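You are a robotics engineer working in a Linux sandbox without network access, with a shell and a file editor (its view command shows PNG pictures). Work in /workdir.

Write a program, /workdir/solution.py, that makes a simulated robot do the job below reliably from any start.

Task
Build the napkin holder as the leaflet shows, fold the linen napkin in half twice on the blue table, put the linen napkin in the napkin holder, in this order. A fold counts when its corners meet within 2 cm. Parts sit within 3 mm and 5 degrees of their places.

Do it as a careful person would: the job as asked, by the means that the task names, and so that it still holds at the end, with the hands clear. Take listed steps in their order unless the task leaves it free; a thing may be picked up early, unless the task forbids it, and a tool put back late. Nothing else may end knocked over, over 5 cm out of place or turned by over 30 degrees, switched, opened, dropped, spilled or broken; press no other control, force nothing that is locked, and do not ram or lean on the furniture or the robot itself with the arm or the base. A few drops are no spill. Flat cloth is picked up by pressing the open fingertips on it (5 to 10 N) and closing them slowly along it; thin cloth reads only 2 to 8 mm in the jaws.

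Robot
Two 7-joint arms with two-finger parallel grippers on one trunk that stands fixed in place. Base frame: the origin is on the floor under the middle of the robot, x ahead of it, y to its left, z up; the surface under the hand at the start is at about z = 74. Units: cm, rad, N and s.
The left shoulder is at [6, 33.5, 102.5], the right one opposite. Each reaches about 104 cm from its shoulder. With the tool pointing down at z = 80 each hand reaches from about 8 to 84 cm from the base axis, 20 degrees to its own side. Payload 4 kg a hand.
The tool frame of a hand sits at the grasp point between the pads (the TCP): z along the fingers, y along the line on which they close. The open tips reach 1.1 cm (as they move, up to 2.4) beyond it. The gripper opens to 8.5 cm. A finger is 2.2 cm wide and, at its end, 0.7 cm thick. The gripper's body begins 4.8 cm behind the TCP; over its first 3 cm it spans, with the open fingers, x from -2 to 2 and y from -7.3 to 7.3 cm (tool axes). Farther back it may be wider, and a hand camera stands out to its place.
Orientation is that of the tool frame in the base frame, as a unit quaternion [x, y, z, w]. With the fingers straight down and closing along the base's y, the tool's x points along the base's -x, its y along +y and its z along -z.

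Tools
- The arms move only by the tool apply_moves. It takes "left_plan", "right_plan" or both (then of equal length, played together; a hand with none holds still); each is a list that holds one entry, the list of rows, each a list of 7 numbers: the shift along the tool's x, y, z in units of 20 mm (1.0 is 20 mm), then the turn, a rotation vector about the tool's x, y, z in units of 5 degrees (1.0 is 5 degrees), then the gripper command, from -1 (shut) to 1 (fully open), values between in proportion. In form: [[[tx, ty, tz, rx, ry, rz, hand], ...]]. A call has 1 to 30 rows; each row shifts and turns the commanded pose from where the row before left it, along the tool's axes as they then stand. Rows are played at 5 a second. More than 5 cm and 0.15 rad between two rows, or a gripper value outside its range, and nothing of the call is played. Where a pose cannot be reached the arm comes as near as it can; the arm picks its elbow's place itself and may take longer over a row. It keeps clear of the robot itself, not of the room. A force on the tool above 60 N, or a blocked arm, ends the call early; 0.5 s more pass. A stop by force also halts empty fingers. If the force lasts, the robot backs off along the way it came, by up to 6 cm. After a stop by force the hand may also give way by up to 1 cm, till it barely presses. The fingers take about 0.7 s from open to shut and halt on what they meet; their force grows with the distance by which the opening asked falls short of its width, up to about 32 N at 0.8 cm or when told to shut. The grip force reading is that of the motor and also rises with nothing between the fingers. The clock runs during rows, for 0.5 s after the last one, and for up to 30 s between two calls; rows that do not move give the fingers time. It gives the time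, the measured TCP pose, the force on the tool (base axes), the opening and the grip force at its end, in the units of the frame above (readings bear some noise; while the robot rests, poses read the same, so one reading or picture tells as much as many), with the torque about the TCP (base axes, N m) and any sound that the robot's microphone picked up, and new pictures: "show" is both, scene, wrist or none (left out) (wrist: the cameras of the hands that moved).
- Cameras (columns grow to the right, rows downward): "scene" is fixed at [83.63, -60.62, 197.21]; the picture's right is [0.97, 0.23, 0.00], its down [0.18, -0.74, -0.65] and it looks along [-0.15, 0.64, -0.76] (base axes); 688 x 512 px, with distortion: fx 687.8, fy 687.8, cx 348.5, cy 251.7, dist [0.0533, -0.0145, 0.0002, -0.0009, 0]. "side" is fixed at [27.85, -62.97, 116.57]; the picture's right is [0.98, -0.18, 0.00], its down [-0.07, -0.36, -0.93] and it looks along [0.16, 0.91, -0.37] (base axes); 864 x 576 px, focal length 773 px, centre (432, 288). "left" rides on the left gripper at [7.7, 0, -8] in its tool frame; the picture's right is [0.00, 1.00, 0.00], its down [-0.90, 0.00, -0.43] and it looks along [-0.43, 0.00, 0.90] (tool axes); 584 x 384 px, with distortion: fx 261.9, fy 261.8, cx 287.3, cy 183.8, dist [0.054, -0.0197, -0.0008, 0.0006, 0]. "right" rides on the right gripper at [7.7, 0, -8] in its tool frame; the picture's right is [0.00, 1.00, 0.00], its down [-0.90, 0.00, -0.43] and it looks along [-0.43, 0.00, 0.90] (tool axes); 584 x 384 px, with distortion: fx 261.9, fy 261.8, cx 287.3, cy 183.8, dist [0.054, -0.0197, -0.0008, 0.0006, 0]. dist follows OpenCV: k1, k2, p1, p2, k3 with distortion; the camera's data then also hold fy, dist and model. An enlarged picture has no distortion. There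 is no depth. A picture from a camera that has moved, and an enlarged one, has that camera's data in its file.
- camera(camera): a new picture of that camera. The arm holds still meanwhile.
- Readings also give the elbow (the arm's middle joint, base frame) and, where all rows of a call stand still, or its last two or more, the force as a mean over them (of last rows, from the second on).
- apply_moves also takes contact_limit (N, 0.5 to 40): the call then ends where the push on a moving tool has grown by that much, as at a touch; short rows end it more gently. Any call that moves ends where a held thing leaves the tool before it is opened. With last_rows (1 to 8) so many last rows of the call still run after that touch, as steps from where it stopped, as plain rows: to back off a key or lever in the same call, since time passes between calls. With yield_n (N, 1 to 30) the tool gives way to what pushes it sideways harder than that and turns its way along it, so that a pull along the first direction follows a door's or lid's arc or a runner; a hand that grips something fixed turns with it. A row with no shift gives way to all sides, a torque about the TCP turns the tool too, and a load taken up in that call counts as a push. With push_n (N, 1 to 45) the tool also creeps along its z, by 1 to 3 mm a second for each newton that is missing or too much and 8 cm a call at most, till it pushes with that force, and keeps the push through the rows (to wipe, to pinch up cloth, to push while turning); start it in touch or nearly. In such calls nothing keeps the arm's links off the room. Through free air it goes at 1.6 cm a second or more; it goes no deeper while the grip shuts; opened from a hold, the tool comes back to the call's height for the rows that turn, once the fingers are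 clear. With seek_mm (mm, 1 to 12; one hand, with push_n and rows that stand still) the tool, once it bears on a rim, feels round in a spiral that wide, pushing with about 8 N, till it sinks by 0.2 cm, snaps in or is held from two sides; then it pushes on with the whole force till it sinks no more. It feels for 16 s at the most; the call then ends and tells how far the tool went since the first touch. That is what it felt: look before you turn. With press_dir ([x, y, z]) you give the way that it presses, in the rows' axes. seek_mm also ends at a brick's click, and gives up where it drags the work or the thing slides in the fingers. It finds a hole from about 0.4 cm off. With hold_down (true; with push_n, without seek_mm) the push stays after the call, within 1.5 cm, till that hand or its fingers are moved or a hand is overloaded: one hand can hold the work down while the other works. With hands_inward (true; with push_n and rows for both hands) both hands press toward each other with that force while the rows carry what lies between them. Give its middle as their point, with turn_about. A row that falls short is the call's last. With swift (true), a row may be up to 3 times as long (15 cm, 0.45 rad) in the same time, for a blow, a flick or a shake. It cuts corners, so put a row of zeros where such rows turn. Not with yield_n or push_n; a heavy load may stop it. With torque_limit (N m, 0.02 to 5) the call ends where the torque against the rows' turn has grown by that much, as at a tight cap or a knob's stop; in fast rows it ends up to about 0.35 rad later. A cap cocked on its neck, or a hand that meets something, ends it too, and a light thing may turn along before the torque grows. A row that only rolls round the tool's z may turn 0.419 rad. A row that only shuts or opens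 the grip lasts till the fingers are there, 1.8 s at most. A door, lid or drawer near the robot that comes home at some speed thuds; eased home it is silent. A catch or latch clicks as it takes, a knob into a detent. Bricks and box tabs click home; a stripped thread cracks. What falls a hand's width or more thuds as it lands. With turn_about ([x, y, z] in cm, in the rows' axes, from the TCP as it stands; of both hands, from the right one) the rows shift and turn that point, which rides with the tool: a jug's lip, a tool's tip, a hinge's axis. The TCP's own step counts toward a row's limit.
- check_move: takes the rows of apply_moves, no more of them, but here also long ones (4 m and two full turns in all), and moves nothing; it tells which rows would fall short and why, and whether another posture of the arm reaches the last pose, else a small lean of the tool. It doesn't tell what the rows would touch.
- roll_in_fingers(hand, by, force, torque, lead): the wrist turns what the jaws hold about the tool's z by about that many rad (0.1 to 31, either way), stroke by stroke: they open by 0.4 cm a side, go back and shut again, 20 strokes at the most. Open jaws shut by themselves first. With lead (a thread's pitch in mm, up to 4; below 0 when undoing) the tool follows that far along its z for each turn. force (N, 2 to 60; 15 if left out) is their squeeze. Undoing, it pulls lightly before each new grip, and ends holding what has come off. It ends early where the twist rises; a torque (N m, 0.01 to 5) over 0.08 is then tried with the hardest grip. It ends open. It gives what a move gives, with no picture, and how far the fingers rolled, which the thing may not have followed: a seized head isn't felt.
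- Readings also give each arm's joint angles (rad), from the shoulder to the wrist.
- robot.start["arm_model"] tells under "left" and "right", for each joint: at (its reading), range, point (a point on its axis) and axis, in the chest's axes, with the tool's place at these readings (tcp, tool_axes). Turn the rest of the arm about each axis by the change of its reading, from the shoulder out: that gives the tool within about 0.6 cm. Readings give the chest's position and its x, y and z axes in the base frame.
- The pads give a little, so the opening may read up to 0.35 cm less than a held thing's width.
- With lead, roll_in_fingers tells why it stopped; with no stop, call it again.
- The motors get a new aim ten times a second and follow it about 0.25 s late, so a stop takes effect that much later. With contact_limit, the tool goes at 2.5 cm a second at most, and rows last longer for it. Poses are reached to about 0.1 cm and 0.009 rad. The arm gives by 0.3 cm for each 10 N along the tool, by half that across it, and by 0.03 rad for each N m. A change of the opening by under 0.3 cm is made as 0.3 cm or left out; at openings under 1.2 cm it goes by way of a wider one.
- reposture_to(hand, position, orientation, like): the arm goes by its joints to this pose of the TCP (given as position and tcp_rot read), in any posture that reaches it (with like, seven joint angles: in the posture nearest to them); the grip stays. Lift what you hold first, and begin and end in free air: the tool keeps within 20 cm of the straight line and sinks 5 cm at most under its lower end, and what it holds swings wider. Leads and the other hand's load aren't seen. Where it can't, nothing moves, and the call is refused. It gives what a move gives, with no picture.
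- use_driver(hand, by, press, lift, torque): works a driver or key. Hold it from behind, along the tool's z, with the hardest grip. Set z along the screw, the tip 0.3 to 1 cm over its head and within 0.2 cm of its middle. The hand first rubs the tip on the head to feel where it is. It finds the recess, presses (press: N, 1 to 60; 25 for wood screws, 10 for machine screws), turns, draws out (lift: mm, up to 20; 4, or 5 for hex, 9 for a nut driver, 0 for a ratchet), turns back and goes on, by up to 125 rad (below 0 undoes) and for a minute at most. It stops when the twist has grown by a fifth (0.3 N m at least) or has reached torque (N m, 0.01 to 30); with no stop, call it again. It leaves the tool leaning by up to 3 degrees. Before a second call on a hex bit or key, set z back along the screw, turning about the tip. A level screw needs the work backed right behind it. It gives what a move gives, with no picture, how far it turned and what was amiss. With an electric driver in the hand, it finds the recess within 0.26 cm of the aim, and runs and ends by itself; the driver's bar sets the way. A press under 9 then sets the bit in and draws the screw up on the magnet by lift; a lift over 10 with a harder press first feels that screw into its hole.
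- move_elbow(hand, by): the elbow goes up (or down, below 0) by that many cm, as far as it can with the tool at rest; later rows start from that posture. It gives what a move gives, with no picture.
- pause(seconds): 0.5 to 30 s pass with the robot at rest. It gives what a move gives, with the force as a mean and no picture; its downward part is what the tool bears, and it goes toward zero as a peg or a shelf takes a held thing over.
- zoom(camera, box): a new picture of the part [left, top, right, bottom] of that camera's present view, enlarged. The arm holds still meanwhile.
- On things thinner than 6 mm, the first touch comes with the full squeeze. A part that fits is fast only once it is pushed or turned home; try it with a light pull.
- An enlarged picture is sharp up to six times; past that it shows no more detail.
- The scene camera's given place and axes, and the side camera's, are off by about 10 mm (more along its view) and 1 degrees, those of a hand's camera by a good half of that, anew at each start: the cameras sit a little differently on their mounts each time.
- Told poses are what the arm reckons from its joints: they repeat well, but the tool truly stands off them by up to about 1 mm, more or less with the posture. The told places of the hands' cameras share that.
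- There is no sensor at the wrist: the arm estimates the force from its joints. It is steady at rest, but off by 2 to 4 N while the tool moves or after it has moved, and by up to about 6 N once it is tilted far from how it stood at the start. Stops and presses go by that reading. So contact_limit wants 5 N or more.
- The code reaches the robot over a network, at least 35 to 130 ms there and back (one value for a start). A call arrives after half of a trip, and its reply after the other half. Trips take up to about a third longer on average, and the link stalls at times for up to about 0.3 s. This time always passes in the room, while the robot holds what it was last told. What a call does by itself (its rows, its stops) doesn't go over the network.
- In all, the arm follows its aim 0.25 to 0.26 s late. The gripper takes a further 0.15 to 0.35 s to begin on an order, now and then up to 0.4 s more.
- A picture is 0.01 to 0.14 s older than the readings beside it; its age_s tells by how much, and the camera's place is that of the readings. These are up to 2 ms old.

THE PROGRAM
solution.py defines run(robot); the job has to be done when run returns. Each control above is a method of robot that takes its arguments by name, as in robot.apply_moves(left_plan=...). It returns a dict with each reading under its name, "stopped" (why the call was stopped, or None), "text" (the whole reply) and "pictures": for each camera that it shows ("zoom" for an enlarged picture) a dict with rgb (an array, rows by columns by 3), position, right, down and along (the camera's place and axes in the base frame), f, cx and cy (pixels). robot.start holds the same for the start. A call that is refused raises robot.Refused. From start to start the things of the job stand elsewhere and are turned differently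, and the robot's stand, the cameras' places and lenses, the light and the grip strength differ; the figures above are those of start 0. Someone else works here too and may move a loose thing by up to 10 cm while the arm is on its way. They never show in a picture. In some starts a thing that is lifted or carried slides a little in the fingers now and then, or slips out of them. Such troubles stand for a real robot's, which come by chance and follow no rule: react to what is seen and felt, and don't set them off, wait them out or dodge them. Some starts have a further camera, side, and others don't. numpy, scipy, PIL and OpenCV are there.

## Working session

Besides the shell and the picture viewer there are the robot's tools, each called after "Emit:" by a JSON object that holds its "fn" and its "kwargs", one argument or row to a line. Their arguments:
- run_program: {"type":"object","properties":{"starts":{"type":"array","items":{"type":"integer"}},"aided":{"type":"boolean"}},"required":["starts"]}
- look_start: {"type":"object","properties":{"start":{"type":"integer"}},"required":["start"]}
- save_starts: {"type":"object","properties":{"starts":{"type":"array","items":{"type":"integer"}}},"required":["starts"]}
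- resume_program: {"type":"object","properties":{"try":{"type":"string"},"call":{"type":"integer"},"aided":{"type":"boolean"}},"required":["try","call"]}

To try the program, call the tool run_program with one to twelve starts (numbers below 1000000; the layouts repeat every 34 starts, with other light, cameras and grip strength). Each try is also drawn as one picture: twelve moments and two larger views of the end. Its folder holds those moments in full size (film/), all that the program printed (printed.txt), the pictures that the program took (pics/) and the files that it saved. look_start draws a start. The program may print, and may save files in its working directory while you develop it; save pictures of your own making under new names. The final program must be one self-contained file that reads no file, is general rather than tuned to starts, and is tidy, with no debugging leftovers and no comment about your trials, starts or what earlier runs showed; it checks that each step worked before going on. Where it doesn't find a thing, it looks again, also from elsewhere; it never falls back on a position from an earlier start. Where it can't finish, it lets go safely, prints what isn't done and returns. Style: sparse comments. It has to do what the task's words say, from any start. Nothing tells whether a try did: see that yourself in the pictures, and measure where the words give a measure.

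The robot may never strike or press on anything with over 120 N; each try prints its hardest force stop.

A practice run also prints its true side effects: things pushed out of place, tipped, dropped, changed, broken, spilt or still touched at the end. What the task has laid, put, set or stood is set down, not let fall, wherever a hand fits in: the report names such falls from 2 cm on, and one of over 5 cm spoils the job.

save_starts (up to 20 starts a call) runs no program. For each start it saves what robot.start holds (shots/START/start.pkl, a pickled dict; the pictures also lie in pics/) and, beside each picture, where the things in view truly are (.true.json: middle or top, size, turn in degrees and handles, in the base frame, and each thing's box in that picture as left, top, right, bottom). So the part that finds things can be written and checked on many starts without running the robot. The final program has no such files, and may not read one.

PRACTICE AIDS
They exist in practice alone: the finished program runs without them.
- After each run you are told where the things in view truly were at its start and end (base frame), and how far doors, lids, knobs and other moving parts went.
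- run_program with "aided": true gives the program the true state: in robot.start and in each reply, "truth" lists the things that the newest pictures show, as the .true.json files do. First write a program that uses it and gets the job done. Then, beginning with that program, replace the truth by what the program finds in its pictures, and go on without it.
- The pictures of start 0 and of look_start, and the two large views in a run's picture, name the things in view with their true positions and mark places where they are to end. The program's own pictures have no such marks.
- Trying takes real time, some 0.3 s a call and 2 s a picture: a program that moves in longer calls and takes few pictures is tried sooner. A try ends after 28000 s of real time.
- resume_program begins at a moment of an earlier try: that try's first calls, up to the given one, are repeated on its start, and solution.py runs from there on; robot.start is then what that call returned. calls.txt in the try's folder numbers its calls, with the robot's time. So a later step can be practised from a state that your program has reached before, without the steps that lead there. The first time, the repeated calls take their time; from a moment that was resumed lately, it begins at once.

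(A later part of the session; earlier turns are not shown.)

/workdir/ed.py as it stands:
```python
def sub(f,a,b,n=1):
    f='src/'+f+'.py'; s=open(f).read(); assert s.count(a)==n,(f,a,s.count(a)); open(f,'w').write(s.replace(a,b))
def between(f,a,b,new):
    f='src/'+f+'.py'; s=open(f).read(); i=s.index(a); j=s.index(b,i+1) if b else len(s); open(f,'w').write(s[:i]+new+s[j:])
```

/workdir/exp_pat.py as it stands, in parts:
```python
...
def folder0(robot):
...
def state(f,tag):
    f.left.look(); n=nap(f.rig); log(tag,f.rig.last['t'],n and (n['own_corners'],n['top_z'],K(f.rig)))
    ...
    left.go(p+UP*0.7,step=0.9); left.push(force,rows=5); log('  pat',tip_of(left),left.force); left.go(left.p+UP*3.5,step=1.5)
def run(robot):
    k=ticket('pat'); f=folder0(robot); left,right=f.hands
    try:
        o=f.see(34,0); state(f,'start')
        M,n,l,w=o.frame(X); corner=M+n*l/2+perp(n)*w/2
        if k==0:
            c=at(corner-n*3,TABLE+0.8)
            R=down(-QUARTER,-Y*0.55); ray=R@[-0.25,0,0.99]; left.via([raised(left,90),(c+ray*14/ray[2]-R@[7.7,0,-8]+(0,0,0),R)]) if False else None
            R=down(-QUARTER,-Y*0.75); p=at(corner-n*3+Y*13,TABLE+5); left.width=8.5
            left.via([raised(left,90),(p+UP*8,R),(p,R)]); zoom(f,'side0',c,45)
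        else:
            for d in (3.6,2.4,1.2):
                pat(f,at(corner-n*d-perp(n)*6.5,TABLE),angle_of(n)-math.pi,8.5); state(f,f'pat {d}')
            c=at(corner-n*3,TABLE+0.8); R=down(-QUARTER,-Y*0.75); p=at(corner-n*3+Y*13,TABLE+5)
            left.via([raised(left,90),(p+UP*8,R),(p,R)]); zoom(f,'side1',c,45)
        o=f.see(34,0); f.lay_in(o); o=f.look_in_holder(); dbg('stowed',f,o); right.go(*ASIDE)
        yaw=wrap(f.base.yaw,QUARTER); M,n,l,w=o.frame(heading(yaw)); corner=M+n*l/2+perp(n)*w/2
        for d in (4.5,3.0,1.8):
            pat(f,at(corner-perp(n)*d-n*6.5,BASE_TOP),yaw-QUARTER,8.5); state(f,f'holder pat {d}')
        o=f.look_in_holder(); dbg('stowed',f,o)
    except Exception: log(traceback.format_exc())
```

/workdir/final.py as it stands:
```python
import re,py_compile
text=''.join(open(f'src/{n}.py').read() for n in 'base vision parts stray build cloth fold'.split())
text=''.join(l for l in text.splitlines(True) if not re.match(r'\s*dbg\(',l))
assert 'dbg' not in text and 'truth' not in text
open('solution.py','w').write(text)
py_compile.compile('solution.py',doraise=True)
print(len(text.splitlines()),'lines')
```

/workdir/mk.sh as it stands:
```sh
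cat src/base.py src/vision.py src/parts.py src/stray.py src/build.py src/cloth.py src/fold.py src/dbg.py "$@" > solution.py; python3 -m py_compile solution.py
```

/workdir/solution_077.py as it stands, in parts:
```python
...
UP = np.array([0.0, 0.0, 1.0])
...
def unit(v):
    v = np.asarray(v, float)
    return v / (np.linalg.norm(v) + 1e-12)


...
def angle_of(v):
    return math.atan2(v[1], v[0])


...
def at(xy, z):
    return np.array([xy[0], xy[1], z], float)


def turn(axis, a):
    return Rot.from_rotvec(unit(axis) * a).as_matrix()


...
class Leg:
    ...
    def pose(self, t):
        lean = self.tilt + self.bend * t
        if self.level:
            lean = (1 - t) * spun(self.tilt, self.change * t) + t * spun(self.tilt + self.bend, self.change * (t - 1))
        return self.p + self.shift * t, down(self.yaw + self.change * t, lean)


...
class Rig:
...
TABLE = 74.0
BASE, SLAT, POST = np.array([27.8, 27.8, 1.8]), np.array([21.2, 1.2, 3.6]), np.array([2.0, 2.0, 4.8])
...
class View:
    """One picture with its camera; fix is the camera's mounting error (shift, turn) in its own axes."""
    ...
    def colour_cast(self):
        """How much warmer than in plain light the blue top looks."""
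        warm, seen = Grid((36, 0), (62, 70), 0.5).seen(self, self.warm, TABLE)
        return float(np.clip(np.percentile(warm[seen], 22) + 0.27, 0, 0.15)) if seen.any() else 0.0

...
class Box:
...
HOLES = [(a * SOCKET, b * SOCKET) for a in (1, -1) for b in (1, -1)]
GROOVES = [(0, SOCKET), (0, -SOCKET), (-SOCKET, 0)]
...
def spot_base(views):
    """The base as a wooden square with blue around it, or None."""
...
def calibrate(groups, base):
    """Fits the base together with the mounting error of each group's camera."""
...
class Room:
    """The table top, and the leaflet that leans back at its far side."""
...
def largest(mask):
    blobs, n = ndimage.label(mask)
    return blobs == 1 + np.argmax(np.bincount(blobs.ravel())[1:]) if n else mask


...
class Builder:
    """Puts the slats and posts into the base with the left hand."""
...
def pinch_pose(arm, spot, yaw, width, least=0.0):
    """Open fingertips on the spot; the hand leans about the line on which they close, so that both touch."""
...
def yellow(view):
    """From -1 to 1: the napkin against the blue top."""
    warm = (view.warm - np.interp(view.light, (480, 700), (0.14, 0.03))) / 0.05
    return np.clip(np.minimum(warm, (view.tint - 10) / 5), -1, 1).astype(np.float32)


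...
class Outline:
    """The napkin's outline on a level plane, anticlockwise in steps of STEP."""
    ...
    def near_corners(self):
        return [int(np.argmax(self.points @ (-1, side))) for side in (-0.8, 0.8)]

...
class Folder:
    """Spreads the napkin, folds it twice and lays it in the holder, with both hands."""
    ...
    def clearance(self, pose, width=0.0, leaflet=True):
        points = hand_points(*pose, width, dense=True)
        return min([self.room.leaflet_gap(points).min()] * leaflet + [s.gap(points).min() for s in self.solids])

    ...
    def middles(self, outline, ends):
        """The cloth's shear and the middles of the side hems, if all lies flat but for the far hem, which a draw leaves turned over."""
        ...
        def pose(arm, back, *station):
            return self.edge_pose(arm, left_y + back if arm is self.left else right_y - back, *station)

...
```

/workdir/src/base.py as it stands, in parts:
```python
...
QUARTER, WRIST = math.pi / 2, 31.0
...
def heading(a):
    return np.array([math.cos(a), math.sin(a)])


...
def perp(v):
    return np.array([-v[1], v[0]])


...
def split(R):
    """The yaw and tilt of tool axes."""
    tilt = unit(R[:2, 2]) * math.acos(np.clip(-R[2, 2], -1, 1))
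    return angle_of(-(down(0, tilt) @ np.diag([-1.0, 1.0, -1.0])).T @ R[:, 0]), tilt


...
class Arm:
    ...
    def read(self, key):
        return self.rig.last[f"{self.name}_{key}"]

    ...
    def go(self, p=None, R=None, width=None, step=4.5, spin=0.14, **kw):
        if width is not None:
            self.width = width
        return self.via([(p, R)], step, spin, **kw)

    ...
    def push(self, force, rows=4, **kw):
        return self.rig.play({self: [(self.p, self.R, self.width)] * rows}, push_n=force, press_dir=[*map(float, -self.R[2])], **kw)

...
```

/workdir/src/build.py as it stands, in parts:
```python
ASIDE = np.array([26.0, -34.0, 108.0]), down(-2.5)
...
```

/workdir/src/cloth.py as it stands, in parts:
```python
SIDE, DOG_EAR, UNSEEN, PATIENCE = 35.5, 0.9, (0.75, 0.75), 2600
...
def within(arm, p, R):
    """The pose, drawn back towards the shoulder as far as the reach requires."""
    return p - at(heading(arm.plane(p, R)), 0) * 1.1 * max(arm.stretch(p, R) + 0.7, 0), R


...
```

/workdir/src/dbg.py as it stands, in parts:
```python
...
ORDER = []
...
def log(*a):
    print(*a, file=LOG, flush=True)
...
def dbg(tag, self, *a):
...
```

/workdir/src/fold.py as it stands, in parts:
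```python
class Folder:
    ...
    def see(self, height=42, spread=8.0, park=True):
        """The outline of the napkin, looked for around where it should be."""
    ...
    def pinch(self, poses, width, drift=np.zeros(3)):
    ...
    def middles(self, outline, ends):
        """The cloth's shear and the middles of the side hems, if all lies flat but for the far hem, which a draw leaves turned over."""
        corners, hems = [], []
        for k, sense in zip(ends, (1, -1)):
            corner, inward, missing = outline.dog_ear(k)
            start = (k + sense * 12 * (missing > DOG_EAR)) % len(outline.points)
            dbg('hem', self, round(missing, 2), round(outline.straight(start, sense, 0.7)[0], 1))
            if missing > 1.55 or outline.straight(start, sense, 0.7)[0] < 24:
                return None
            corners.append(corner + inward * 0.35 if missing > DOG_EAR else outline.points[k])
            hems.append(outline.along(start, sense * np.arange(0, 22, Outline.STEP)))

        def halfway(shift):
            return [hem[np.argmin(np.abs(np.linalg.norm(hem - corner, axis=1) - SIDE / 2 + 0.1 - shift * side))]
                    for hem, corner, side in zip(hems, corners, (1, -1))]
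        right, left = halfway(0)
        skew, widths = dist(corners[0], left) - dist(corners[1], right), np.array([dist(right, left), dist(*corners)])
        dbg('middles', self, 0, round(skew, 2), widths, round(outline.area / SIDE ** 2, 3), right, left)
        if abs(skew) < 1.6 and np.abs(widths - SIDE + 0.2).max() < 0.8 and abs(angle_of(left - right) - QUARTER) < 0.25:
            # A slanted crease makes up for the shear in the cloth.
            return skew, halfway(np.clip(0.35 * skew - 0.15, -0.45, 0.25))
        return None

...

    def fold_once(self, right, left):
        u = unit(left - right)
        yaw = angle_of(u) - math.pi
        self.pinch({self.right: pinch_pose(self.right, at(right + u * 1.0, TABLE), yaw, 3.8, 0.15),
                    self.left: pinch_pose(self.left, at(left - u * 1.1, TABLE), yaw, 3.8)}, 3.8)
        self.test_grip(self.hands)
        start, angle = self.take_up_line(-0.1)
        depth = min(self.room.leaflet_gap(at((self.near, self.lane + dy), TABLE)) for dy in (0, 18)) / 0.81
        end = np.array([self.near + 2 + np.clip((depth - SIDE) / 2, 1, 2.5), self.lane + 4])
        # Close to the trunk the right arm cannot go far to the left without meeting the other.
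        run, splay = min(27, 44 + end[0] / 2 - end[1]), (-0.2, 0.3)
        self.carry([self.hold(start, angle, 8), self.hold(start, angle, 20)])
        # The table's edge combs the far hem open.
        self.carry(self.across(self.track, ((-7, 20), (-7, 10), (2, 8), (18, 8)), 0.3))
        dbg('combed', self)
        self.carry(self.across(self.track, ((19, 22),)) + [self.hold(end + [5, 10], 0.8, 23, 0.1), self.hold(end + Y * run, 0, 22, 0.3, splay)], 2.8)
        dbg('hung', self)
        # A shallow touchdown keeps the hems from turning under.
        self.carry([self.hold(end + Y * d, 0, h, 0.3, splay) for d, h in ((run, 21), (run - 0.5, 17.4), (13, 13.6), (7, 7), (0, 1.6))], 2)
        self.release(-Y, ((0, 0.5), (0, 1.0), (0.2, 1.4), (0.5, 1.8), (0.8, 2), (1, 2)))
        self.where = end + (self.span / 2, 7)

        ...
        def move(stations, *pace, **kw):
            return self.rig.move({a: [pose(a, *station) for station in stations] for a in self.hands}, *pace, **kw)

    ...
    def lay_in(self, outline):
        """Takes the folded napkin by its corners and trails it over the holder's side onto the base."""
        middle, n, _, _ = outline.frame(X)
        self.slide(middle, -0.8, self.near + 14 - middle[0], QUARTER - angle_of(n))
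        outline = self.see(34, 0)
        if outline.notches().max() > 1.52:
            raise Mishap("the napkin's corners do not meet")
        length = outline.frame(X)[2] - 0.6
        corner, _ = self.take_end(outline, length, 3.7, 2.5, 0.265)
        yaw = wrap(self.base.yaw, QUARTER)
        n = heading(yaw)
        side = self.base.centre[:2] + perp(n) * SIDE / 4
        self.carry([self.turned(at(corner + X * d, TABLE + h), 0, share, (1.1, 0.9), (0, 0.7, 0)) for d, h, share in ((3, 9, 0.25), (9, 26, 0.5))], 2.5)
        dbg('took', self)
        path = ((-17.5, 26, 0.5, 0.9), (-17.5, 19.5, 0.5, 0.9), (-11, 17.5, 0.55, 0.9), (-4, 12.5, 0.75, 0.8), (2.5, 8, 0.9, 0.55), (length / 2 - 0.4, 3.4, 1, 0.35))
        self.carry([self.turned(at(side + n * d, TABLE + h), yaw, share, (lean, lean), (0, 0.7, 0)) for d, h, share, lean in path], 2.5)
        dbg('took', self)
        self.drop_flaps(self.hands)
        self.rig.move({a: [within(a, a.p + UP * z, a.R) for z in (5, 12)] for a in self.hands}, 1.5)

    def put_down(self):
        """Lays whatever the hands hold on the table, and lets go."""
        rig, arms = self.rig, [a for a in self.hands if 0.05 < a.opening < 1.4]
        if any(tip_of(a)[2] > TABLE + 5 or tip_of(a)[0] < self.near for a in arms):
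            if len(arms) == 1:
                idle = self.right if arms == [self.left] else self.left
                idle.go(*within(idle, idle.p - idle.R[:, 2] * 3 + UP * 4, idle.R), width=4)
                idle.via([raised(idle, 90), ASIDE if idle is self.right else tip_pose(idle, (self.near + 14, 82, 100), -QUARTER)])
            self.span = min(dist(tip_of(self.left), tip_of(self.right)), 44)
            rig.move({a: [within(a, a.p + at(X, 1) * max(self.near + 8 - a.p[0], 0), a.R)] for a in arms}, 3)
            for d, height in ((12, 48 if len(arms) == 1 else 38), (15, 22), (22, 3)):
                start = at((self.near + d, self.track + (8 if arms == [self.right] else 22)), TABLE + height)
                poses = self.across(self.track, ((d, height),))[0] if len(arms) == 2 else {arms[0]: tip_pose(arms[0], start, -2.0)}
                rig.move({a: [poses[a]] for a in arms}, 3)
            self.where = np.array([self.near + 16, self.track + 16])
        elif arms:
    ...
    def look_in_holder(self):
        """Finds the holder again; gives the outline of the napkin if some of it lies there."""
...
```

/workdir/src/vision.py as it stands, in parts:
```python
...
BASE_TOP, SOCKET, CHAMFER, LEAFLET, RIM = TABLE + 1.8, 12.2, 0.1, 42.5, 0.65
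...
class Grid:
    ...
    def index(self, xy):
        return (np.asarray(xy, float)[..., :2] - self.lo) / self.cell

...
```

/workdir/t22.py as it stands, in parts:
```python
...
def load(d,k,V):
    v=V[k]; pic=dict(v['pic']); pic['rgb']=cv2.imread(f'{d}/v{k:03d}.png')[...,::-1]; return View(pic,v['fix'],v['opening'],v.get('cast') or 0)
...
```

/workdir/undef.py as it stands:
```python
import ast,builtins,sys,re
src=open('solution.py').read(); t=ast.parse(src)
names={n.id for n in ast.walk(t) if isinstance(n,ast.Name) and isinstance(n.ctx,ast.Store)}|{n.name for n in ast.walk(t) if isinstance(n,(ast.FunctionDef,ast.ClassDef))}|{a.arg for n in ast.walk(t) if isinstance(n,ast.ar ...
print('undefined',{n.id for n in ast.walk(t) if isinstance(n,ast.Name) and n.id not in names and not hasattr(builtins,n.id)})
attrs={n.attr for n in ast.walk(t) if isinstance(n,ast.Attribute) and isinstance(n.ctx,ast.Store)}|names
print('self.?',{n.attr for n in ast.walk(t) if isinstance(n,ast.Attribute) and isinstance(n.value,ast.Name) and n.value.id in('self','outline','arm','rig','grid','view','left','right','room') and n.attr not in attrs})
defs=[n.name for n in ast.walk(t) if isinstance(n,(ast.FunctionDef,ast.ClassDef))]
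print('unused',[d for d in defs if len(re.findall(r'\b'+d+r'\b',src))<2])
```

```bash
cd /workdir && cat > seqs.py <<'E'
import sys
def seqs(run,s):
    L=[l.split() for l in open(f'runs/{run}_start{s}/calls.txt')]
    out=[];cur=[];t=0
    for l in L:
        dt=float(l[1])-t; t=float(l[1])
        if l[3]=='camera': out.append((l[0],t,cur)); cur=[]
        else: cur.append(('P' if l[3]=='pause' else '')+f'{dt:.1f}')
    return out
for s in sys.argv[2:]:
  print('==',s)
  for c,t,cur in seqs(sys.argv[1],s):
    if any(float(x.lstrip('P'))>7.4 for x in cur): print(c,t,' '.join(cur))
E
python3 seqs.py 077 $(seq 204 215); grep -h "STOP" runs/06[0-9]_*/log.txt runs/07[0-6]_*/log.txt | cut -c1-140 | sort | uniq -c | sort -rn | head -20
```

```text
== 204
30 48.2 7.5
130 214.0 13.0
167 283.0 11.0
221 386.3 7.6 4.3 2.3 1.0 2.1 2.5 0.8 2.8 3.1 2.2 1.2 1.8 2.5 1.5 2.3 2.8
273 481.6 8.5 4.4 1.7 0.8 1.9 2.6 0.8 2.0 1.4 2.1 1.0 1.9 2.5 1.3 3.0 4.7
302 543.4 5.1 1.4 1.6 7.8 1.2 5.7 1.7 3.8 P1.6
318 583.7 2.4 11.6 0.9 6.4 3.8 2.0 2.5 2.4
345 659.0 5.4 1.5 1.5 8.1 0.8 3.4 2.2 3.4
382 757.6 5.0 1.4 1.6 8.2 1.4 1.8 5.4 7.4 5.0 2.8 2.1 4.6
== 205
31 54.2 9.4
186 311.9 5.3 1.4 1.5 7.8 1.1 4.7 1.5 5.0 P1.6
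202 352.5 2.5 11.7 0.8 6.5 4.4 2.0 2.6 2.5
215 391.4 3.6 1.4 1.6 8.2 1.0 4.5 2.4 4.8 3.7 2.7 2.1 2.9
249 480.8 5.8 1.5 1.6 8.2 1.8 3.2 5.0 4.5 1.9 2.8 3.6
267 536.1 5.2 2.1 1.7 8.5 1.2 1.8 5.4 8.1 5.5 2.9 2.0 4.5
== 206
30 46.6 7.8
108 182.7 1.8 1.0 2.9 17.2 1.2 1.2 1.2 2.2 1.3 1.0 3.6
148 243.7 0.8 1.0 0.8 0.8 2.5 8.3 1.3 1.0 1.3 2.1 1.4 0.9 3.6
168 278.8 0.8 1.0 0.8 0.8 2.4 7.8 1.2 1.0 1.3 2.1 1.4 1.0 3.8
191 332.1 0.8 1.0 0.7 3.1 17.8 1.2 1.0 1.3 2.2 1.4 0.9 3.6 1.6 4.7 1.4 1.8
217 405.1 3.4 20.6 0.7 6.6 4.4 2.0 1.9 3.0
260 511.9 5.9 1.3 1.6 7.6 1.0 0.8 2.5 2.2 2.8
352 722.0 6.2 1.4 2.3 7.8 1.5 6.6 1.3 3.2 P1.6
372 770.2 2.5 16.4 0.8 6.5 4.5 1.9 2.0 2.6
408 850.0 3.3 16.2 0.7 6.6 3.5 2.0 2.0 2.7
434 920.6 7.2 1.5 1.5 7.6 1.5 3.9 4.5 1.3 3.0 P1.5
446 958.9 3.4 12.3 0.8 6.5 4.4 2.1 2.5 2.6
476 1037.2 5.9 1.4 1.6 8.1 1.6 3.7 5.2 3.8 1.9 1.9 3.2
528 1172.9 5.9 1.3 1.6 8.6 1.1 2.6 5.5 7.1 5.5 2.5 2.0 4.4
== 207
67 114.1 1.0 1.0 0.8 0.8 2.6 17.2 1.3 0.9 1.4 2.1 1.5 0.9 3.1
181 299.4 4.1 1.3 1.6 8.6 1.1 4.7 1.4 4.2 P1.6
197 345.6 3.4 16.8 0.8 6.8 3.5 2.8 1.9 2.8
233 428.4 3.3 8.0 0.8 5.6 3.6 1.9 2.0 2.5
252 473.4 4.1 1.6 1.5 8.2 1.2 3.5 1.7 4.1 3.6 2.0 2.0 2.7
280 537.1 3.3 11.6 0.7 5.6 3.6 2.0 2.7 2.6
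297 578.6 6.8 1.4 1.6 7.7 1.8 4.1 3.8 1.3 2.8 P1.5
326 653.3 4.0 1.4 1.6 7.8 0.9 4.6 2.2 4.0 3.7 2.3 2.8 3.7
344 700.6 6.2 1.6 1.5 8.2 1.2 3.1 1.7 4.1 3.6 3.3 2.5 3.0
362 753.4 5.4 1.3 1.6 7.6 1.3 2.0 5.3 7.2 5.5 2.5 2.0 4.5
== 208
231 405.4 1.8 11.6 0.8 6.7 3.7 2.0 2.7 2.4
367 699.5 3.2 16.3 0.8 5.9 3.7 2.0 2.0 2.8
506 1030.6 5.4 1.5 1.8 12.7 1.2 3.7 5.0 3.5 2.4 2.8 2.8
541 1116.3 6.1 1.4 1.6 7.8 1.1 3.0 1.8 4.9 3.6 2.7 2.0 3.3
559 1171.2 5.3 2.2 1.6 8.7 1.2 2.5 6.2 6.7 5.2 2.3 1.9 4.7
== 209
39 64.2 8.8 3.7
195 312.4 3.9 1.4 1.6 7.9 1.0 4.3 1.4 3.2 P1.5
228 384.0 3.2 1.4 1.7 7.8 1.6 4.5 3.0 4.0 3.7 2.4 1.9 3.5
== 210
37 61.8 7.6
127 198.9 0.8 1.1 2.5 8.5 1.3 1.1 1.3 2.0 1.5 1.0 3.0
164 262.9 7.9
222 387.9 2.2 16.2 0.8 5.8 3.7 2.0 1.8 2.7
252 475.1 5.5 1.5 1.6 12.5 1.1 3.2 5.0 3.6 2.8 2.2 3.5
270 521.2 5.8 1.6 1.6 8.5 1.2 3.0 1.7 4.2 3.6 3.4 2.0 2.8
288 576.0 5.3 1.6 1.6 8.8 1.3 1.8 5.6 7.1 4.8 2.9 2.0 4.9
== 211
36 59.9 8.0 3.6
111 171.2 0.7 1.0 0.7 0.8 2.9 8.4 1.3 0.9 1.3 2.2 1.3 1.1 3.4
182 281.1 4.0 1.3 1.6 7.7 1.0 2.2 1.7 1.2
207 329.1 3.2 7.9 0.8 1.4 1.2 1.2 P1.6
219 364.4 2.0 11.7 0.8 6.6 4.3 2.0 1.9 2.4
259 457.7 1.8 11.6 0.7 6.4 3.7 2.7 1.9 2.5
383 735.5 2.5 16.2 0.7 6.4 4.4 1.9 2.8 2.5
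== 212
30 52.4 11.2
159 255.0 11.6
238 409.4 2.5 8.0 0.8 5.9 3.8 2.0 2.0 2.6
268 493.0 5.6 1.4 1.6 8.6 1.8 3.0 4.2 4.4 2.4 2.2 3.6
286 545.7 5.5 1.4 1.6 3.9 1.3 1.8 6.0 8.4 5.6 3.1 2.0 4.6
== 213
30 51.2 8.5
100 172.2 14.0 3.6 1.0 0.8 2.1 2.0 0.8 1.6 2.2 2.0 1.0 2.7 2.4 1.4 1.0 2.3
269 462.7 0.9 2.2 12.6 0.9 6.1 3.8 2.0 1.8 2.6
282 504.4 3.7 1.4 2.2 7.8 1.0 4.6 3.8 4.8 3.8 2.9 2.8 2.8
314 570.7 2.6 11.7 0.8 5.8 3.6 2.1 1.8 3.2
354 662.1 4.4 1.4 1.7 8.0 1.5 4.6 1.5 2.9 P1.6
370 701.1 2.7 11.6 0.8 5.7 3.7 2.0 2.5 2.7
== 214
30 45.9 9.7
222 383.4 5.4 1.6 1.5 13.2 1.0 3.1 1.7 5.1 4.3 2.0 2.1 3.3
239 432.6 6.4 1.3 1.5 12.4 0.9 3.1 4.9 3.7 2.0 2.7 2.9
257 484.4 5.3 1.3 1.5 3.8 1.2 2.6 5.5 7.8 5.5 3.0 2.1 4.7
== 215
31 50.1 7.9 3.7
202 334.3 2.3 11.6 0.8 6.6 4.4 2.1 1.8 2.5
243 438.1 5.8 2.1 1.6 7.5 0.8 2.4 2.0 3.0
270 499.8 6.0 1.3 1.6 8.0 0.9 3.7 4.3 3.6 2.0 2.1 3.5
    109    STOP stopped in row 4 (left hand): it sank and bears again, or is held from two sides; the commanded pose is now the measured one
     39    STOP stopped in row 1 (left hand): the held thing left the tool; the commanded pose is now the measured one
     12    STOP stopped in row 2 (left hand): the held thing left the tool; the commanded pose is now the measured one
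      8    STOP stopped in row 3 (left hand): the held thing left the tool; the commanded pose is now the measured one
      6    STOP stopped in row 6 (left hand): the held thing left the tool; the commanded pose is now the measured one
      5    STOP stopped in row 3 (right hand): the held thing left the tool; the commanded pose is now the measured one
      3    STOP stopped in row 7 (left hand): the held thing left the tool; the commanded pose is now the measured one
      2    STOP stopped in row 5 (left hand): the held thing left the tool; the commanded pose is now the measured one
      2    STOP stopped in row 4 (left hand): the held thing left the tool; the commanded pose is now the measured one
      2    STOP stopped in row 2 (right hand): the held thing left the tool; the commanded pose is now the measured one
      2    STOP stopped in row 15 (right hand): the held thing left the tool; the commanded pose is now the measured one
      2    STOP stopped in row 13 (right hand): the held thing left the tool; the commanded pose is now the measured one
      2    STOP stopped in row 11 (left hand): the held thing left the tool; the commanded pose is now the measured one
      1 right 40 2.6: 2 [-1.2  0.9  2.4] 3 [-2.4  0.5  2.6] STOP stopped in row 5 (right hand): the force on the tool changed by as much as was aske
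      1 right 40 2.3: 2 [-3.   1.5 -0.1] STOP stopped in row 6 (right hand): the force on the tool changed by as much as was asked; the commanded po
      1 right 40 2.3: 2 [-1.6  0.5  0.1] STOP stopped in row 7 (right hand): the force on the tool changed by as much as was asked; the commanded po
      1 left 58 2.9: 2 [4.2 0.9 1.8] 3 [6.1 3.6 1. ] 4 [1.1 3.  0.8] STOP stopped in row 5 (left hand): the force on the tool changed by as much as 
      1 left 58 2.9: 2 [ 2.1 -1.2 -0.4] 3 [ 3.4 -2.1  0.7] 4 [ 0.7 -3.4  0.9] STOP stopped in row 5 (left hand): the force on the tool changed by as
      1 left 58 2.6: 2 [5.3 1.5 3. ] 3 [5.2 3.5 2.2] 4 [0.1 3.4 1.7] STOP stopped in row 4 (left hand): the force on the tool changed by as much as 
      1 left 58 2.6: 2 [ 2.1 -1.4  0.2] 3 [ 3.3 -2.3  0.6] 4 [-0.2 -2.2  1.1] STOP stopped in row 4 (left hand): the force on the tool changed by as
```

```bash
cd /workdir && cat > t53.py <<'E'
import sys,glob,json,cv2,numpy as np
from solution_077 import *
d=f'runs/077_start{sys.argv[1]}/pics/'; B=eval(sys.argv[2])
num=lambda f:int(f.split('/')[-1].split('_')[0])
fs=sorted((f for f in glob.glob(d+'*.png') if not f.split('/')[-1].startswith('000')),key=num)
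def pic(f):
    j=json.load(open(f[:-4]+'.json')); j['rgb']=cv2.imread(f)[...,::-1]; return j
R=[f for f in fs if 'right' in f][:5]; L=[f for f in fs if 'left' in f][:9]
cast={n:View(pic(g[0]),np.zeros(6),8.5).colour_cast() for n,g in (('r',R),('l',L))}
theirs=[View(pic(f),np.zeros(6),8.5,cast['r']) for f in R]; ls=[View(pic(f),np.zeros(6),8.5,cast['l']) for f in L]
base,fixes,share=calibrate([ls[5:]+ls[:5],theirs],spot_base(ls[-2:]+theirs[-2:]))
room=Room(ls+theirs)
class Rob: start={}
b=Builder(Rig(Rob)); b.room=room; b.base=Box(BASE,(B[0],B[1],74.9),turn(UP,math.radians(B[2]))); b.filled=GROOVES+HOLES
f=Folder(b); grid=f.grid; print('lane',f.lane,f.track)
for pair in eval(sys.argv[3]):
    lowest, seen = np.ones(grid.xy.shape[:2], np.float32), np.zeros(grid.xy.shape[:2], bool)
    for k in pair:
        v=View(pic(d+f'{k}_left.png'),fixes[0],8.5,cast['l']); layer,ok=grid.seen(v,yellow(v),TABLE+0.15)
        lowest, seen = np.where(ok, np.minimum(lowest, layer), lowest), seen | ok
    o=Outline(grid,largest((lowest>0)&seen&f.table),seen&f.table)
    m=f.middles(o,o.near_corners())
    if m:
        r,l=m[1]; u=unit(l-r); pose=pinch_pose(f.right,at(r+u,TABLE),angle_of(u)-math.pi,3.8,0.15)
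        print(pair,r,l,round(m[0],2),'clear',round(f.clearance(pose,3.8,False),2),round(f.clearance((pose[0]+UP*2.5,pose[1]),3.8,False),2),'lean',split(pose[1])[1])
    else: print(pair,None)
E
(python3 t53.py 208 "(54.9,6.6,-3)" "[(313,315),(457,459),(600,602)]" & python3 t53.py 213 "(51.5,11.1,-89)" "[(452,454),(470,472)]" ; wait)
```

```text
lane 24.208419799804688 29.908305238141352
(313, 315) [55.24630299 28.55      ] [56.7442638 63.8      ] -0.53 clear 6.47 7.48 lean [0.01740738 0.4096303 ]
(457, 459) [57.30976875 23.15      ] [56.10776092 58.25      ] 0.54 clear 1.82 3.04 lean [-0.01129431  0.32980667]
(600, 602) [56.18107593 26.36477089] [55.30759486 61.7       ] 0.19 clear 4.31 5.28 lean [-0.00963779  0.3898809 ]
lane 30.24047088623047 31.24047088623047
(452, 454) [56.54404772 27.65019188] [55.51696093 62.6       ] 1.09 clear 0.77 1.77 lean [-0.01321866  0.44980581]
(470, 472) [56.95213041 29.59998035] [56.07407129 64.80946731] 0.13 clear 1.68 3.01 lean [-0.01321311  0.52983527]
```

```bash
cd /workdir && cat > t54.py <<'E'
import glob,re
rows=[]
for f in sorted(glob.glob('runs/0[67]*/log.txt')):
    if f<'runs/062': continue
    L=open(f).read().split('\n')
    for i,l in enumerate(L):
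        if 'stowed area' in l and 'F2' in l:
            idx=[j for j in range(i) if '] corner' in L[j]]
            tk=lambda j:next((re.search(r'took w (\S+) (\S+)',x).groups() for x in L[j:i] if 'took w' in x),None)
            fl=max(j for j in range(i) if re.search(r'seen .*F1',L[j])) if any(re.search(r'seen .*F1',x) for x in L[:i]) else 0
            rows.append((float(re.search(r'F2 max (\S+)',l)[1]),f[5:-8],tk(fl),tk(idx[-1]),re.search(r'F2 max \S+ (.*) top',l)[1]))
for r in sorted(rows): print(*r)
E
python3 t54.py
```

```text
0.5 062_start153 ('0.2', '0.2') ('0.29', '0.36') x [-0.   0.2 -0.  -0.2] y [-0.1  0.1 -0.1  0.1] z [76.  75.9 76.2 76.2]
0.6 065_start129 ('0.2', '0.2') ('0.32', '0.43') x [ 0.1  0.1 -0.2 -0. ] y [ 0.2 -0.1  0.1 -0.3] z [75.9 75.9 76.3 76.2]
0.6 065_start141 ('0.2', '0.2') ('0.33', '0.45') x [ 0.   0.1 -0.3  0.1] y [ 0.1  0.2 -0.1 -0.3] z [76.2 76.1 76.5 76.2]
0.7 071_start123 ('0.21', '0.21') ('0.27', '0.4') x [-0.2  0.   0.   0.2] y [-0.2  0.   0.1  0. ] z [76.  75.9 76.6 76.1]
0.7 071_start124 ('0.2', '0.2') ('0.36', '0.53') x [ 0.2  0.1 -0.1 -0.1] y [ 0.1  0.2 -0.2 -0.1] z [75.9 75.9 76.5 76.3]
0.8 062_start116 ('0.2', '0.2') ('0.36', '0.48') x [-0.2  0.2 -0.1  0. ] y [ 0.  -0.3  0.2  0.1] z [75.9 75.9 76.4 76.3]
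0.8 065_start109 ('0.19', '0.19') ('0.36', '0.48') x [ 0.1 -0.1 -0.1 -0.1] y [-0.3  0.2 -0.2  0.4] z [76.2 76.2 76.5 76.4]
0.8 065_start133 ('0.2', '0.2') ('0.29', '0.49') x [-0.1  0.1 -0.2  0. ] y [ 0.4 -0.1  0.  -0.4] z [76.1 75.9 76.4 76.1]
0.8 065_start146 ('0.2', '0.2') ('0.36', '0.36') x [ 0.2  0.  -0.1 -0.2] y [-0.4  0.2 -0.2  0.3] z [75.9 75.9 76.2 75.9]
0.8 071_start113 ('0.21', '0.21') ('0.27', '0.57') x [-0.1  0.3 -0.2 -0.1] y [ 0.3  0.1  0.  -0.4] z [76.1 75.9 76.5 76.1]
0.9 071_start115 ('0.19', '0.19') ('0.3', '0.42') x [-0.1 -0.1  0.   0.2] y [ 0.3 -0.1 -0.2 -0.2] z [76.3 75.9 76.8 76.3]
0.9 071_start127 ('0.21', '0.21') ('0.32', '0.55') x [-0.1  0.1  0.1  0.1] y [ 0.4  0.3 -0.4 -0.4] z [76.  75.9 76.4 76.1]
0.9 074_start148 ('0.19', '0.19') ('0.37', '0.43') x [ 0.2  0.1 -0.1 -0.2] y [-0.3  0.1  0.1  0.1] z [75.9 75.9 76.6 76.2]
0.9 074_start170 ('0.21', '0.21') ('0.29', '0.52') x [ 0.2  0.3 -0.5 -0.2] y [ 0.   0.   0.  -0.1] z [76.  75.9 76.3 76.1]
0.9 074_start178 ('0.19', '0.19') ('0.34', '0.46') x [ 0.   0.4 -0.2 -0.2] y [ 0.2  0.1 -0.1 -0.3] z [76.  75.9 76.4 76.1]
1.0 071_start106 ('0.2', '0.24') ('0.28', '0.43') x [ 0.   0.3 -0.2 -0.2] y [ 0.4  0.4 -0.2 -0.4] z [76.  75.9 76.5 76.1]
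1.1 071_start122 ('0.19', '0.16') ('0.29', '0.48') x [ 0.2 -0.4 -0.1  0.3] y [ 0.1  0.4 -0.2 -0.4] z [76.  75.9 76.3 76. ]
1.3 065_start116 ('0.2', '0.2') ('0.28', '0.4') x [-0.   0.1 -0.1  0.2] y [ 0.3  0.1 -0.2 -0.1] z [76.  75.9 77.2 76.4]
1.3 074_start150 ('0.2', '0.2') ('0.28', '0.44') x [-0.  -0.3  0.2  0.2] y [ 0.1  0.6 -0.5 -0.3] z [76.  76.  76.4 76. ]
1.4 065_start111 ('0.21', '0.21') ('0.29', '0.51') x [ 0.8  0.1 -0.3 -0.5] y [-0.1  0.3 -0.2  0. ] z [76.1 75.9 76.9 76.7]
1.4 073_start144 ('0.2', '0.2') ('0.36', '0.52') x [ 0.3  0.6 -0.5 -0.3] y [-0.3 -0.2  0.3  0.2] z [76.  75.9 76.7 76.4]
1.4 074_start167 ('0.2', '0.2') ('0.32', '0.52') x [ 0.5  0.2 -0.4 -0.2] y [-0.2  0.4 -0.4  0.2] z [76.3 76.1 77.  76.3]
1.4 074_start180 ('0.19', '0.19') ('0.28', '0.28') x [-0.   0.2 -0.1  0.1] y [ 0.6  0.7 -0.5 -0.7] z [76.  75.9 76.2 76.1]
1.5 071_start117 ('0.19', '0.19') ('0.35', '0.48') x [ 0.2 -0.4  0.2  0.1] y [ 0.   0.7 -0.7 -0.2] z [76.1 76.3 76.3 76.2]
1.6 062_start139 ('0.2', '0.2') ('0.28', '0.53') x [ 0.3  0.2 -0.5 -0. ] y [ 0.  -0.3  0.3  0. ] z [76.  75.9 77.1 76.3]
1.7 062_start111 ('0.21', '0.11') ('0.36', '0.47') x [ 0.4  0.5 -0.5 -0.4] y [-0.1 -0.5  0.5  0.1] z [76.4 75.9 76.8 76.4]
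1.8 065_start106 ('0.2', '0.2') ('0.41', '0.92') x [-0.2  0.2  0.  -0. ] y [-0.2  1.  -0.5 -0.3] z [76.1 76.3 77.2 77. ]
1.8 065_start113 ('0.21', '0.21') ('0.36', '0.57') x [-0.3 -0.1 -0.   0.5] y [ 0.2  0.5 -0.8  0.2] z [76.  75.9 77.2 76.1]
1.8 071_start119 ('0.2', '0.2') ('0.28', '0.28') x [-0.2  0.6 -0.2 -0.1] y [ 1.   0.2 -0.5 -0.7] z [76.  75.9 76.7 76.5]
2.0 074_start145 ('0.21', '0.21') ('0.33', '0.45') x [ 0.5  0.4 -0.6 -0.2] y [-0.3  0.2 -0.1  0.2] z [76.9 76.5 78.2 77.5]
2.3 074_start143 ('0.2', '0.2') ('0.29', '0.44') x [-0.9  0.5  0.1  0.4] y [-0.8  0.9 -0.3  0.2] z [76.3 75.9 77.1 76.7]
2.6 065_start120 ('0.2', '0.2') ('0.28', '0.28') x [ 0.2  0.6 -0.1 -0.6] y [-1.5  0.   0.6  0.8] z [76.4 76.4 77.2 77.2]
2.6 071_start108 ('0.2', '0.2') ('0.29', '0.44') x [-0.1 -0.  -0.3  0.5] y [ 1.1  0.9 -1.3 -0.7] z [76.  75.9 77.  76. ]
3.1 062_start106 ('0.2', '0.2') ('0.36', '0.41') x [ 0.6  0.5 -1.8  0.5] y [ 0.1  0.  -0.1 -0.1] z [76.  75.9 77.9 76.3]
3.4 074_start152 ('0.19', '0.19') ('0.32', '0.51') x [ 0.2 -1.1  0.5  0.6] y [ 0.8 -1.8  0.4  0.4] z [77.7 76.2 78.2 78.1]
3.9 074_start165 ('0.2', '0.2') ('0.36', '0.4') x [-0.2  0.4 -0.8  0.5] y [ 1.4  1.2 -2.2 -0.4] z [76.  75.9 76.9 76. ]
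4.4 062_start141 ('0.2', '0.2') ('0.28', '0.4') x [ 0.7  0.7 -2.2  0.7] y [ 0.2  0.4 -1.9  1.1] z [76.  75.9 77.5 76.1]
```

```bash
cd /workdir && python3 - <<'E'
from ed import *
sub('fold',"""        self.rig.move({a: [within(a, a.p + UP * z, a.R) for z in (5, 12)] for a in self.hands}, 1.5)

""","""        self.rig.move({a: [within(a, a.p + UP * z, a.R) for z in (5, 12)] for a in self.hands}, 1.5)
        self.pat(side + n * (length / 2 + 0.4), yaw)

    def pat(self, corner, yaw):
        \"\"\"Pats the stacked corners in the holder flat with the open left fingertips, from the inside outward.\"\"\"
        left, n = self.left, heading(yaw)
        poses = [pinch_pose(left, at(corner - perp(n) * d - n * (d + 4.25), BASE_TOP), yaw - QUARTER, 8.5) for d in (4.0, 2.8, 1.8)]
        self.right.go(*ASIDE)
        left.go(at(poses[0][0], 88), poses[0][1], width=8.5)
        for p, R in poses:
            dbg('took', self)
            left.go(p + UP * 4, R)
            left.go(p + UP * 0.9, step=0.9)
            left.push(7, rows=5)
            left.go(left.p + UP * 3.5, step=1.5)

""")
sub('fold',"""        if abs(skew) < 1.6 and np.abs(widths - SIDE + 0.2).max() < 0.8 and abs(angle_of(left - right) - QUARTER) < 0.25:
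""","""        square = abs(skew) < 1.6 and np.abs(widths - SIDE + 0.2).max() < 0.8 and abs(angle_of(left - right) - QUARTER) < 0.25
        if square and self.clearance(self.hem_pinches(right, left)[self.right], 3.8, False) > 0:
""")
sub('fold',"""    def fold_once(self, right, left):
        u = unit(left - right)
        yaw = angle_of(u) - math.pi
        self.pinch({self.right: pinch_pose(self.right, at(right + u * 1.0, TABLE), yaw, 3.8, 0.15),
                    self.left: pinch_pose(self.left, at(left - u * 1.1, TABLE), yaw, 3.8)}, 3.8)
""","""    def hem_pinches(self, right, left):
        u = unit(left - right)
        yaw = angle_of(u) - math.pi
        return {self.right: pinch_pose(self.right, at(right + u * 1.0, TABLE), yaw, 3.8, 0.15),
                self.left: pinch_pose(self.left, at(left - u * 1.1, TABLE), yaw, 3.8)}

    def fold_once(self, right, left):
        self.pinch(self.hem_pinches(right, left), 3.8)
""")
s=open('exp_pat.py').read()
s=s[:s.index('def run(robot)')]+'''def run(robot):
    f=folder0(robot); left,right=f.hands
    try:
        o=f.see(34,0); state(f,'start'); ORDER[:]=[1,2,3,0]
        log(f.clearance(f.hem_pinches(np.array([56.,27]),np.array([56.,62]))[f.right],3.8,False))
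        f.look_in_holder(); f.right.go(*f.parked)
        f.lay_in(o); o=f.look_in_holder(); dbg('stowed',f,o)
    except Exception: log(traceback.format_exc())
'''
open('exp_pat2.py','w').write(s)
E
sh mk.sh exp_pat2.py; python3 undef.py
```

```text
undefined set()
self.? set()
unused ['ticket']
```

Emit:
{"fn": "resume_program", "kwargs": {
  "try": "077_start205",
  "call": 290,
  "aided": true
}}

```text
start 205: the program ran to its end; ended at 698 s after 56 calls; force stops 0; side effects: none; picture: runs/079_start205/film.png
truly, at the start (base frame, cm): napkin holder middle [52.7, 14.7, 74.9], turned -83.0 degrees; corner post middle [71.6, 42.9, 76.4], turned -47.0 degrees; corner post middle [45.4, 62.6, 76.4], turned -75.0 degrees; corner post middle [49.8, 35.0, 76.4], turned -155.0 degrees; corner post middle [42.7, 48.8, 76.4], turned 73.0 degrees; side slat middle [51.8, 51.8, 75.8], turned -96.0 degrees; side slat middle [59.0, 46.3, 75.8], turned -75.0 degrees; side slat middle [66.7, 59.6, 75.8], turned -93.0 degrees; linen napkin middle [60.6, 77.9, 76.3], its own corners [[62.2, 74.8, 74.3], [63.0, 66.6, 74.1], [67.4, 72.1, 79.4], [46.5, 84.6, 74.1]], 24% lying open; blue table top [68.5, 49.0, 74.0], turned 180.0 degrees; napkin holder top [52.7, 14.7, 75.8], turned -83.0 degrees
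truly, at the end (base frame, cm): napkin holder middle [53.1, 5.0, 74.9], turned -89.0 degrees; corner post middle [65.2, 17.4, 77.0], turned -89.0 degrees; corner post middle [41.0, -7.3, 77.0], turned -89.0 degrees; corner post middle [40.8, 17.1, 77.0], turned -179.0 degrees; corner post middle [65.5, -7.0, 77.0], turned 91.0 degrees; side slat middle [53.3, -7.1, 76.7], turned -179.0 degrees; side slat middle [65.3, 5.2, 76.7], turned -89.0 degrees; side slat middle [53.0, 17.2, 76.7], turned -179.0 degrees; linen napkin middle [55.3, 6.5, 76.3], its own corners [[62.2, 14.2, 76.9], [63.2, 15.0, 76.1], [63.1, 13.8, 76.0], [62.5, 14.4, 76.5]], 25% lying open; blue table top [68.5, 49.0, 74.0], turned 180.0 degrees; napkin holder top [53.1, 5.0, 75.8], turned -89.0 degrees; leaflet middle [87.5, 43.7, 87.3], turned -87.0 degrees
truly, parts that move: radio volume knob turns from 0 (shut) to 270 (open) degrees: 0 at the start, 0 to 0 on the way, 0 at the end
```

```bash
cd /workdir; cut -c1-260 runs/079_start205/log.txt; ls runs/079_start205/v0*.png | tail -1
```

```text
[595s c2 v0] seen area 0.250 M [59.87 32.98] a 0.00 size 18.00 18.75 notch [0.45 1.11 0.64 1.5 ] hidden 0 K [[67.2,41.8,74.1],[67.9,41.9,75.2],[66.7,42.4,75.6],[67.3,42.3,74.2]] pairs 0.5 1.2 max 1.7 top 75.9
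start 595.3 ([[67.2, 41.8, 74.1], [67.9, 41.9, 75.2], [66.7, 42.4, 75.6], [67.3, 42.3, 74.2]], 75.9, 'K [[67.2,41.8,74.1],[67.9,41.9,75.2],[66.7,42.4,75.6],[67.3,42.3,74.2]] pairs 0.5 1.2 max 1.7 top 75.9')
6.061695657265418
[597s c5 v2] base 0.87 err [0.07 0.02 0.  ] -0 tilt 0/0.0
[615s c13 v3] seen area 0.252 M [48.48 32.51] a 0.01 size 18.45 18.12 notch [0.99 1.06 0.55 0.41] hidden 0 F2 max 1.3 x [ 0.2 -0.4 -0.2  0.3] y [ 0.6 -0.5 -0.1 -0.1] z [74.7 74.9 74.2 74.1] top 75.7
[630s c20 v4] seen area 0.193 M [42.29 32.6 ] a 0.00 size 14.04 18.00 notch [0.25 1.22 0.08 0.54] hidden 91 F2 max 1.7 x [-0.  -0.5 -0.1  0.7] y [ 0.7 -0.5 -0.1 -0.1] z [74.3 74.3 73.6 73.1] top 75.8
[630s c20 v4] corner [30.92 41.01] [48.77 41.26] 17.31 [3.65 3.65]
[649s c28 v5] took w 0.33 0.29 tips [32.65 38.46 75.13] [32.54 26.25 75.2 ] K [[31.7,41.1,76.3],[31.5,39.8,75.8],[31.8,40.3,75.9],[32.3,40.2,75.8]] top 76.8
[652s c30 v6] took w 0.33 0.29 tips [40.01 38.44 99.27] [39.87 26.52 99.02] K [[40.1,41.0,100.9],[40.0,39.5,100.7],[40.0,40.1,100.5],[39.9,40.0,100.3]] top 101.1
[660s c33 v7] took w 0.33 0.33 tips [60.93 11.37 77.56] [60.63  0.11 77.52] K [[61.1,12.4,80.4],[61.6,11.6,79.2],[61.2,11.9,79.5],[61.1,11.8,79.4]] top 80.4
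[673s c39 v8] took w 8.52 3.2 tips [54.22 10.04 86.91] [ 25.91 -33.86 105.6 ] K [[63.2,15.0,76.2],[63.1,13.5,76.0],[62.4,14.1,77.4],[62.1,13.9,77.8]] top 78.6
[678s c44 v9] took w 8.52 3.2 tips [54.15  9.92 79.42] [ 25.91 -33.86 105.6 ] K [[63.2,15.0,76.2],[63.1,13.7,76.0],[62.5,14.2,77.4],[62.2,14.0,77.7]] top 78.5
[685s c49 v10] took w 8.52 3.2 tips [55.34 11.18 79.73] [ 25.91 -33.87 105.59] K [[63.2,15.0,76.1],[63.1,13.8,76.0],[62.5,14.3,76.7],[62.2,14.1,77.2]] top 78.5
[698s c56 v11] base 0.86 err [ 0.07 -0.04  0.  ] -0 tilt 0/0.0
[698s c56 v11] stowed area 0.248 size 18.01 19.30 off [1.22 1.64] out 11.1 F2 max 1.5 x [ 0.5  0.4 -0.2 -0.5] y [ 0.6 -0.6  0.  -0.2] z [76.1 76.  76.5 76.9] top 78.5
runs/079_start205/v011.png
```

View /workdir/runs/079_start205/film.png

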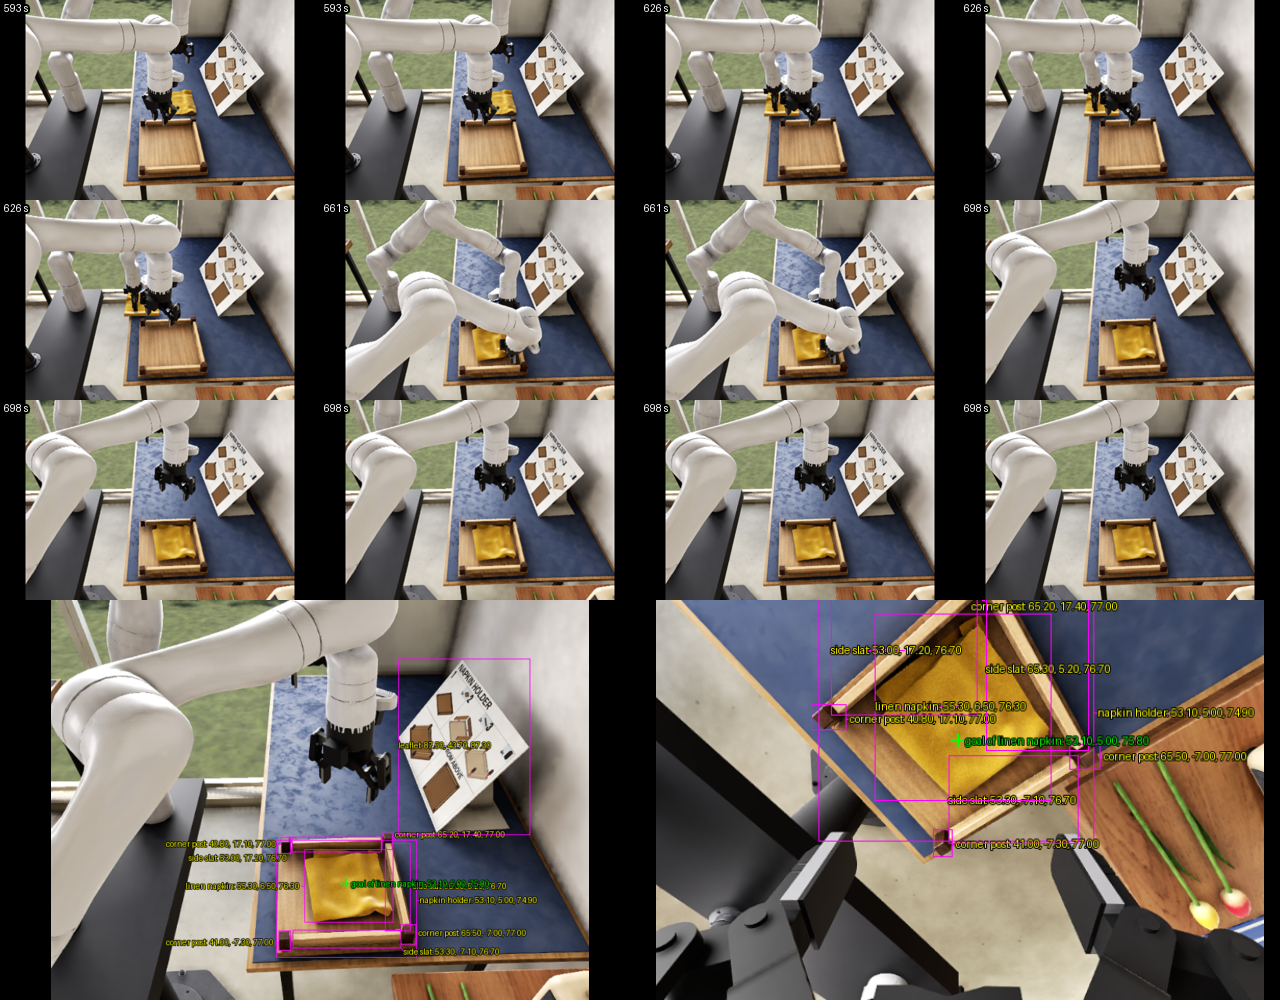

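```bash
cd /workdir && python3 - <<'E'
from ed import *
sub('fold',"for d in (4.0, 2.8, 1.8)]","for d in (3.2, 2.2, 1.4)]")
E
python3 final.py && python3 undef.py && cp solution.py solution_080.py && diff solution_077.py solution.py
```

```text
1873 lines
undefined set()
self.? set()
unused []
1583c1583,1584
<         if abs(skew) < 1.6 and np.abs(widths - SIDE + 0.2).max() < 0.8 and abs(angle_of(left - right) - QUARTER) < 0.25:
---
>         square = abs(skew) < 1.6 and np.abs(widths - SIDE + 0.2).max() < 0.8 and abs(angle_of(left - right) - QUARTER) < 0.25
>         if square and self.clearance(self.hem_pinches(right, left)[self.right], 3.8, False) > 0:
1593c1594
<     def fold_once(self, right, left):
---
>     def hem_pinches(self, right, left):
1596,1597c1597,1601
<         self.pinch({self.right: pinch_pose(self.right, at(right + u * 1.0, TABLE), yaw, 3.8, 0.15),
<                     self.left: pinch_pose(self.left, at(left - u * 1.1, TABLE), yaw, 3.8)}, 3.8)
---
>         return {self.right: pinch_pose(self.right, at(right + u * 1.0, TABLE), yaw, 3.8, 0.15),
>                 self.left: pinch_pose(self.left, at(left - u * 1.1, TABLE), yaw, 3.8)}
> 
>     def fold_once(self, right, left):
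>         self.pinch(self.hem_pinches(right, left), 3.8)
1732a1737,1749
>         self.pat(side + n * (length / 2 + 0.4), yaw)
> 
>     def pat(self, corner, yaw):
>         """Pats the stacked corners in the holder flat with the open left fingertips, from the inside outward."""
>         left, n = self.left, heading(yaw)
>         poses = [pinch_pose(left, at(corner - perp(n) * d - n * (d + 4.25), BASE_TOP), yaw - QUARTER, 8.5) for d in (3.2, 2.2, 1.4)]
>         self.right.go(*ASIDE)
>         left.go(at(poses[0][0], 88), poses[0][1], width=8.5)
>         for p, R in poses:
>             left.go(p + UP * 4, R)
>             left.go(p + UP * 0.9, step=0.9)
>             left.push(7, rows=5)
>             left.go(left.p + UP * 3.5, step=1.5)
```

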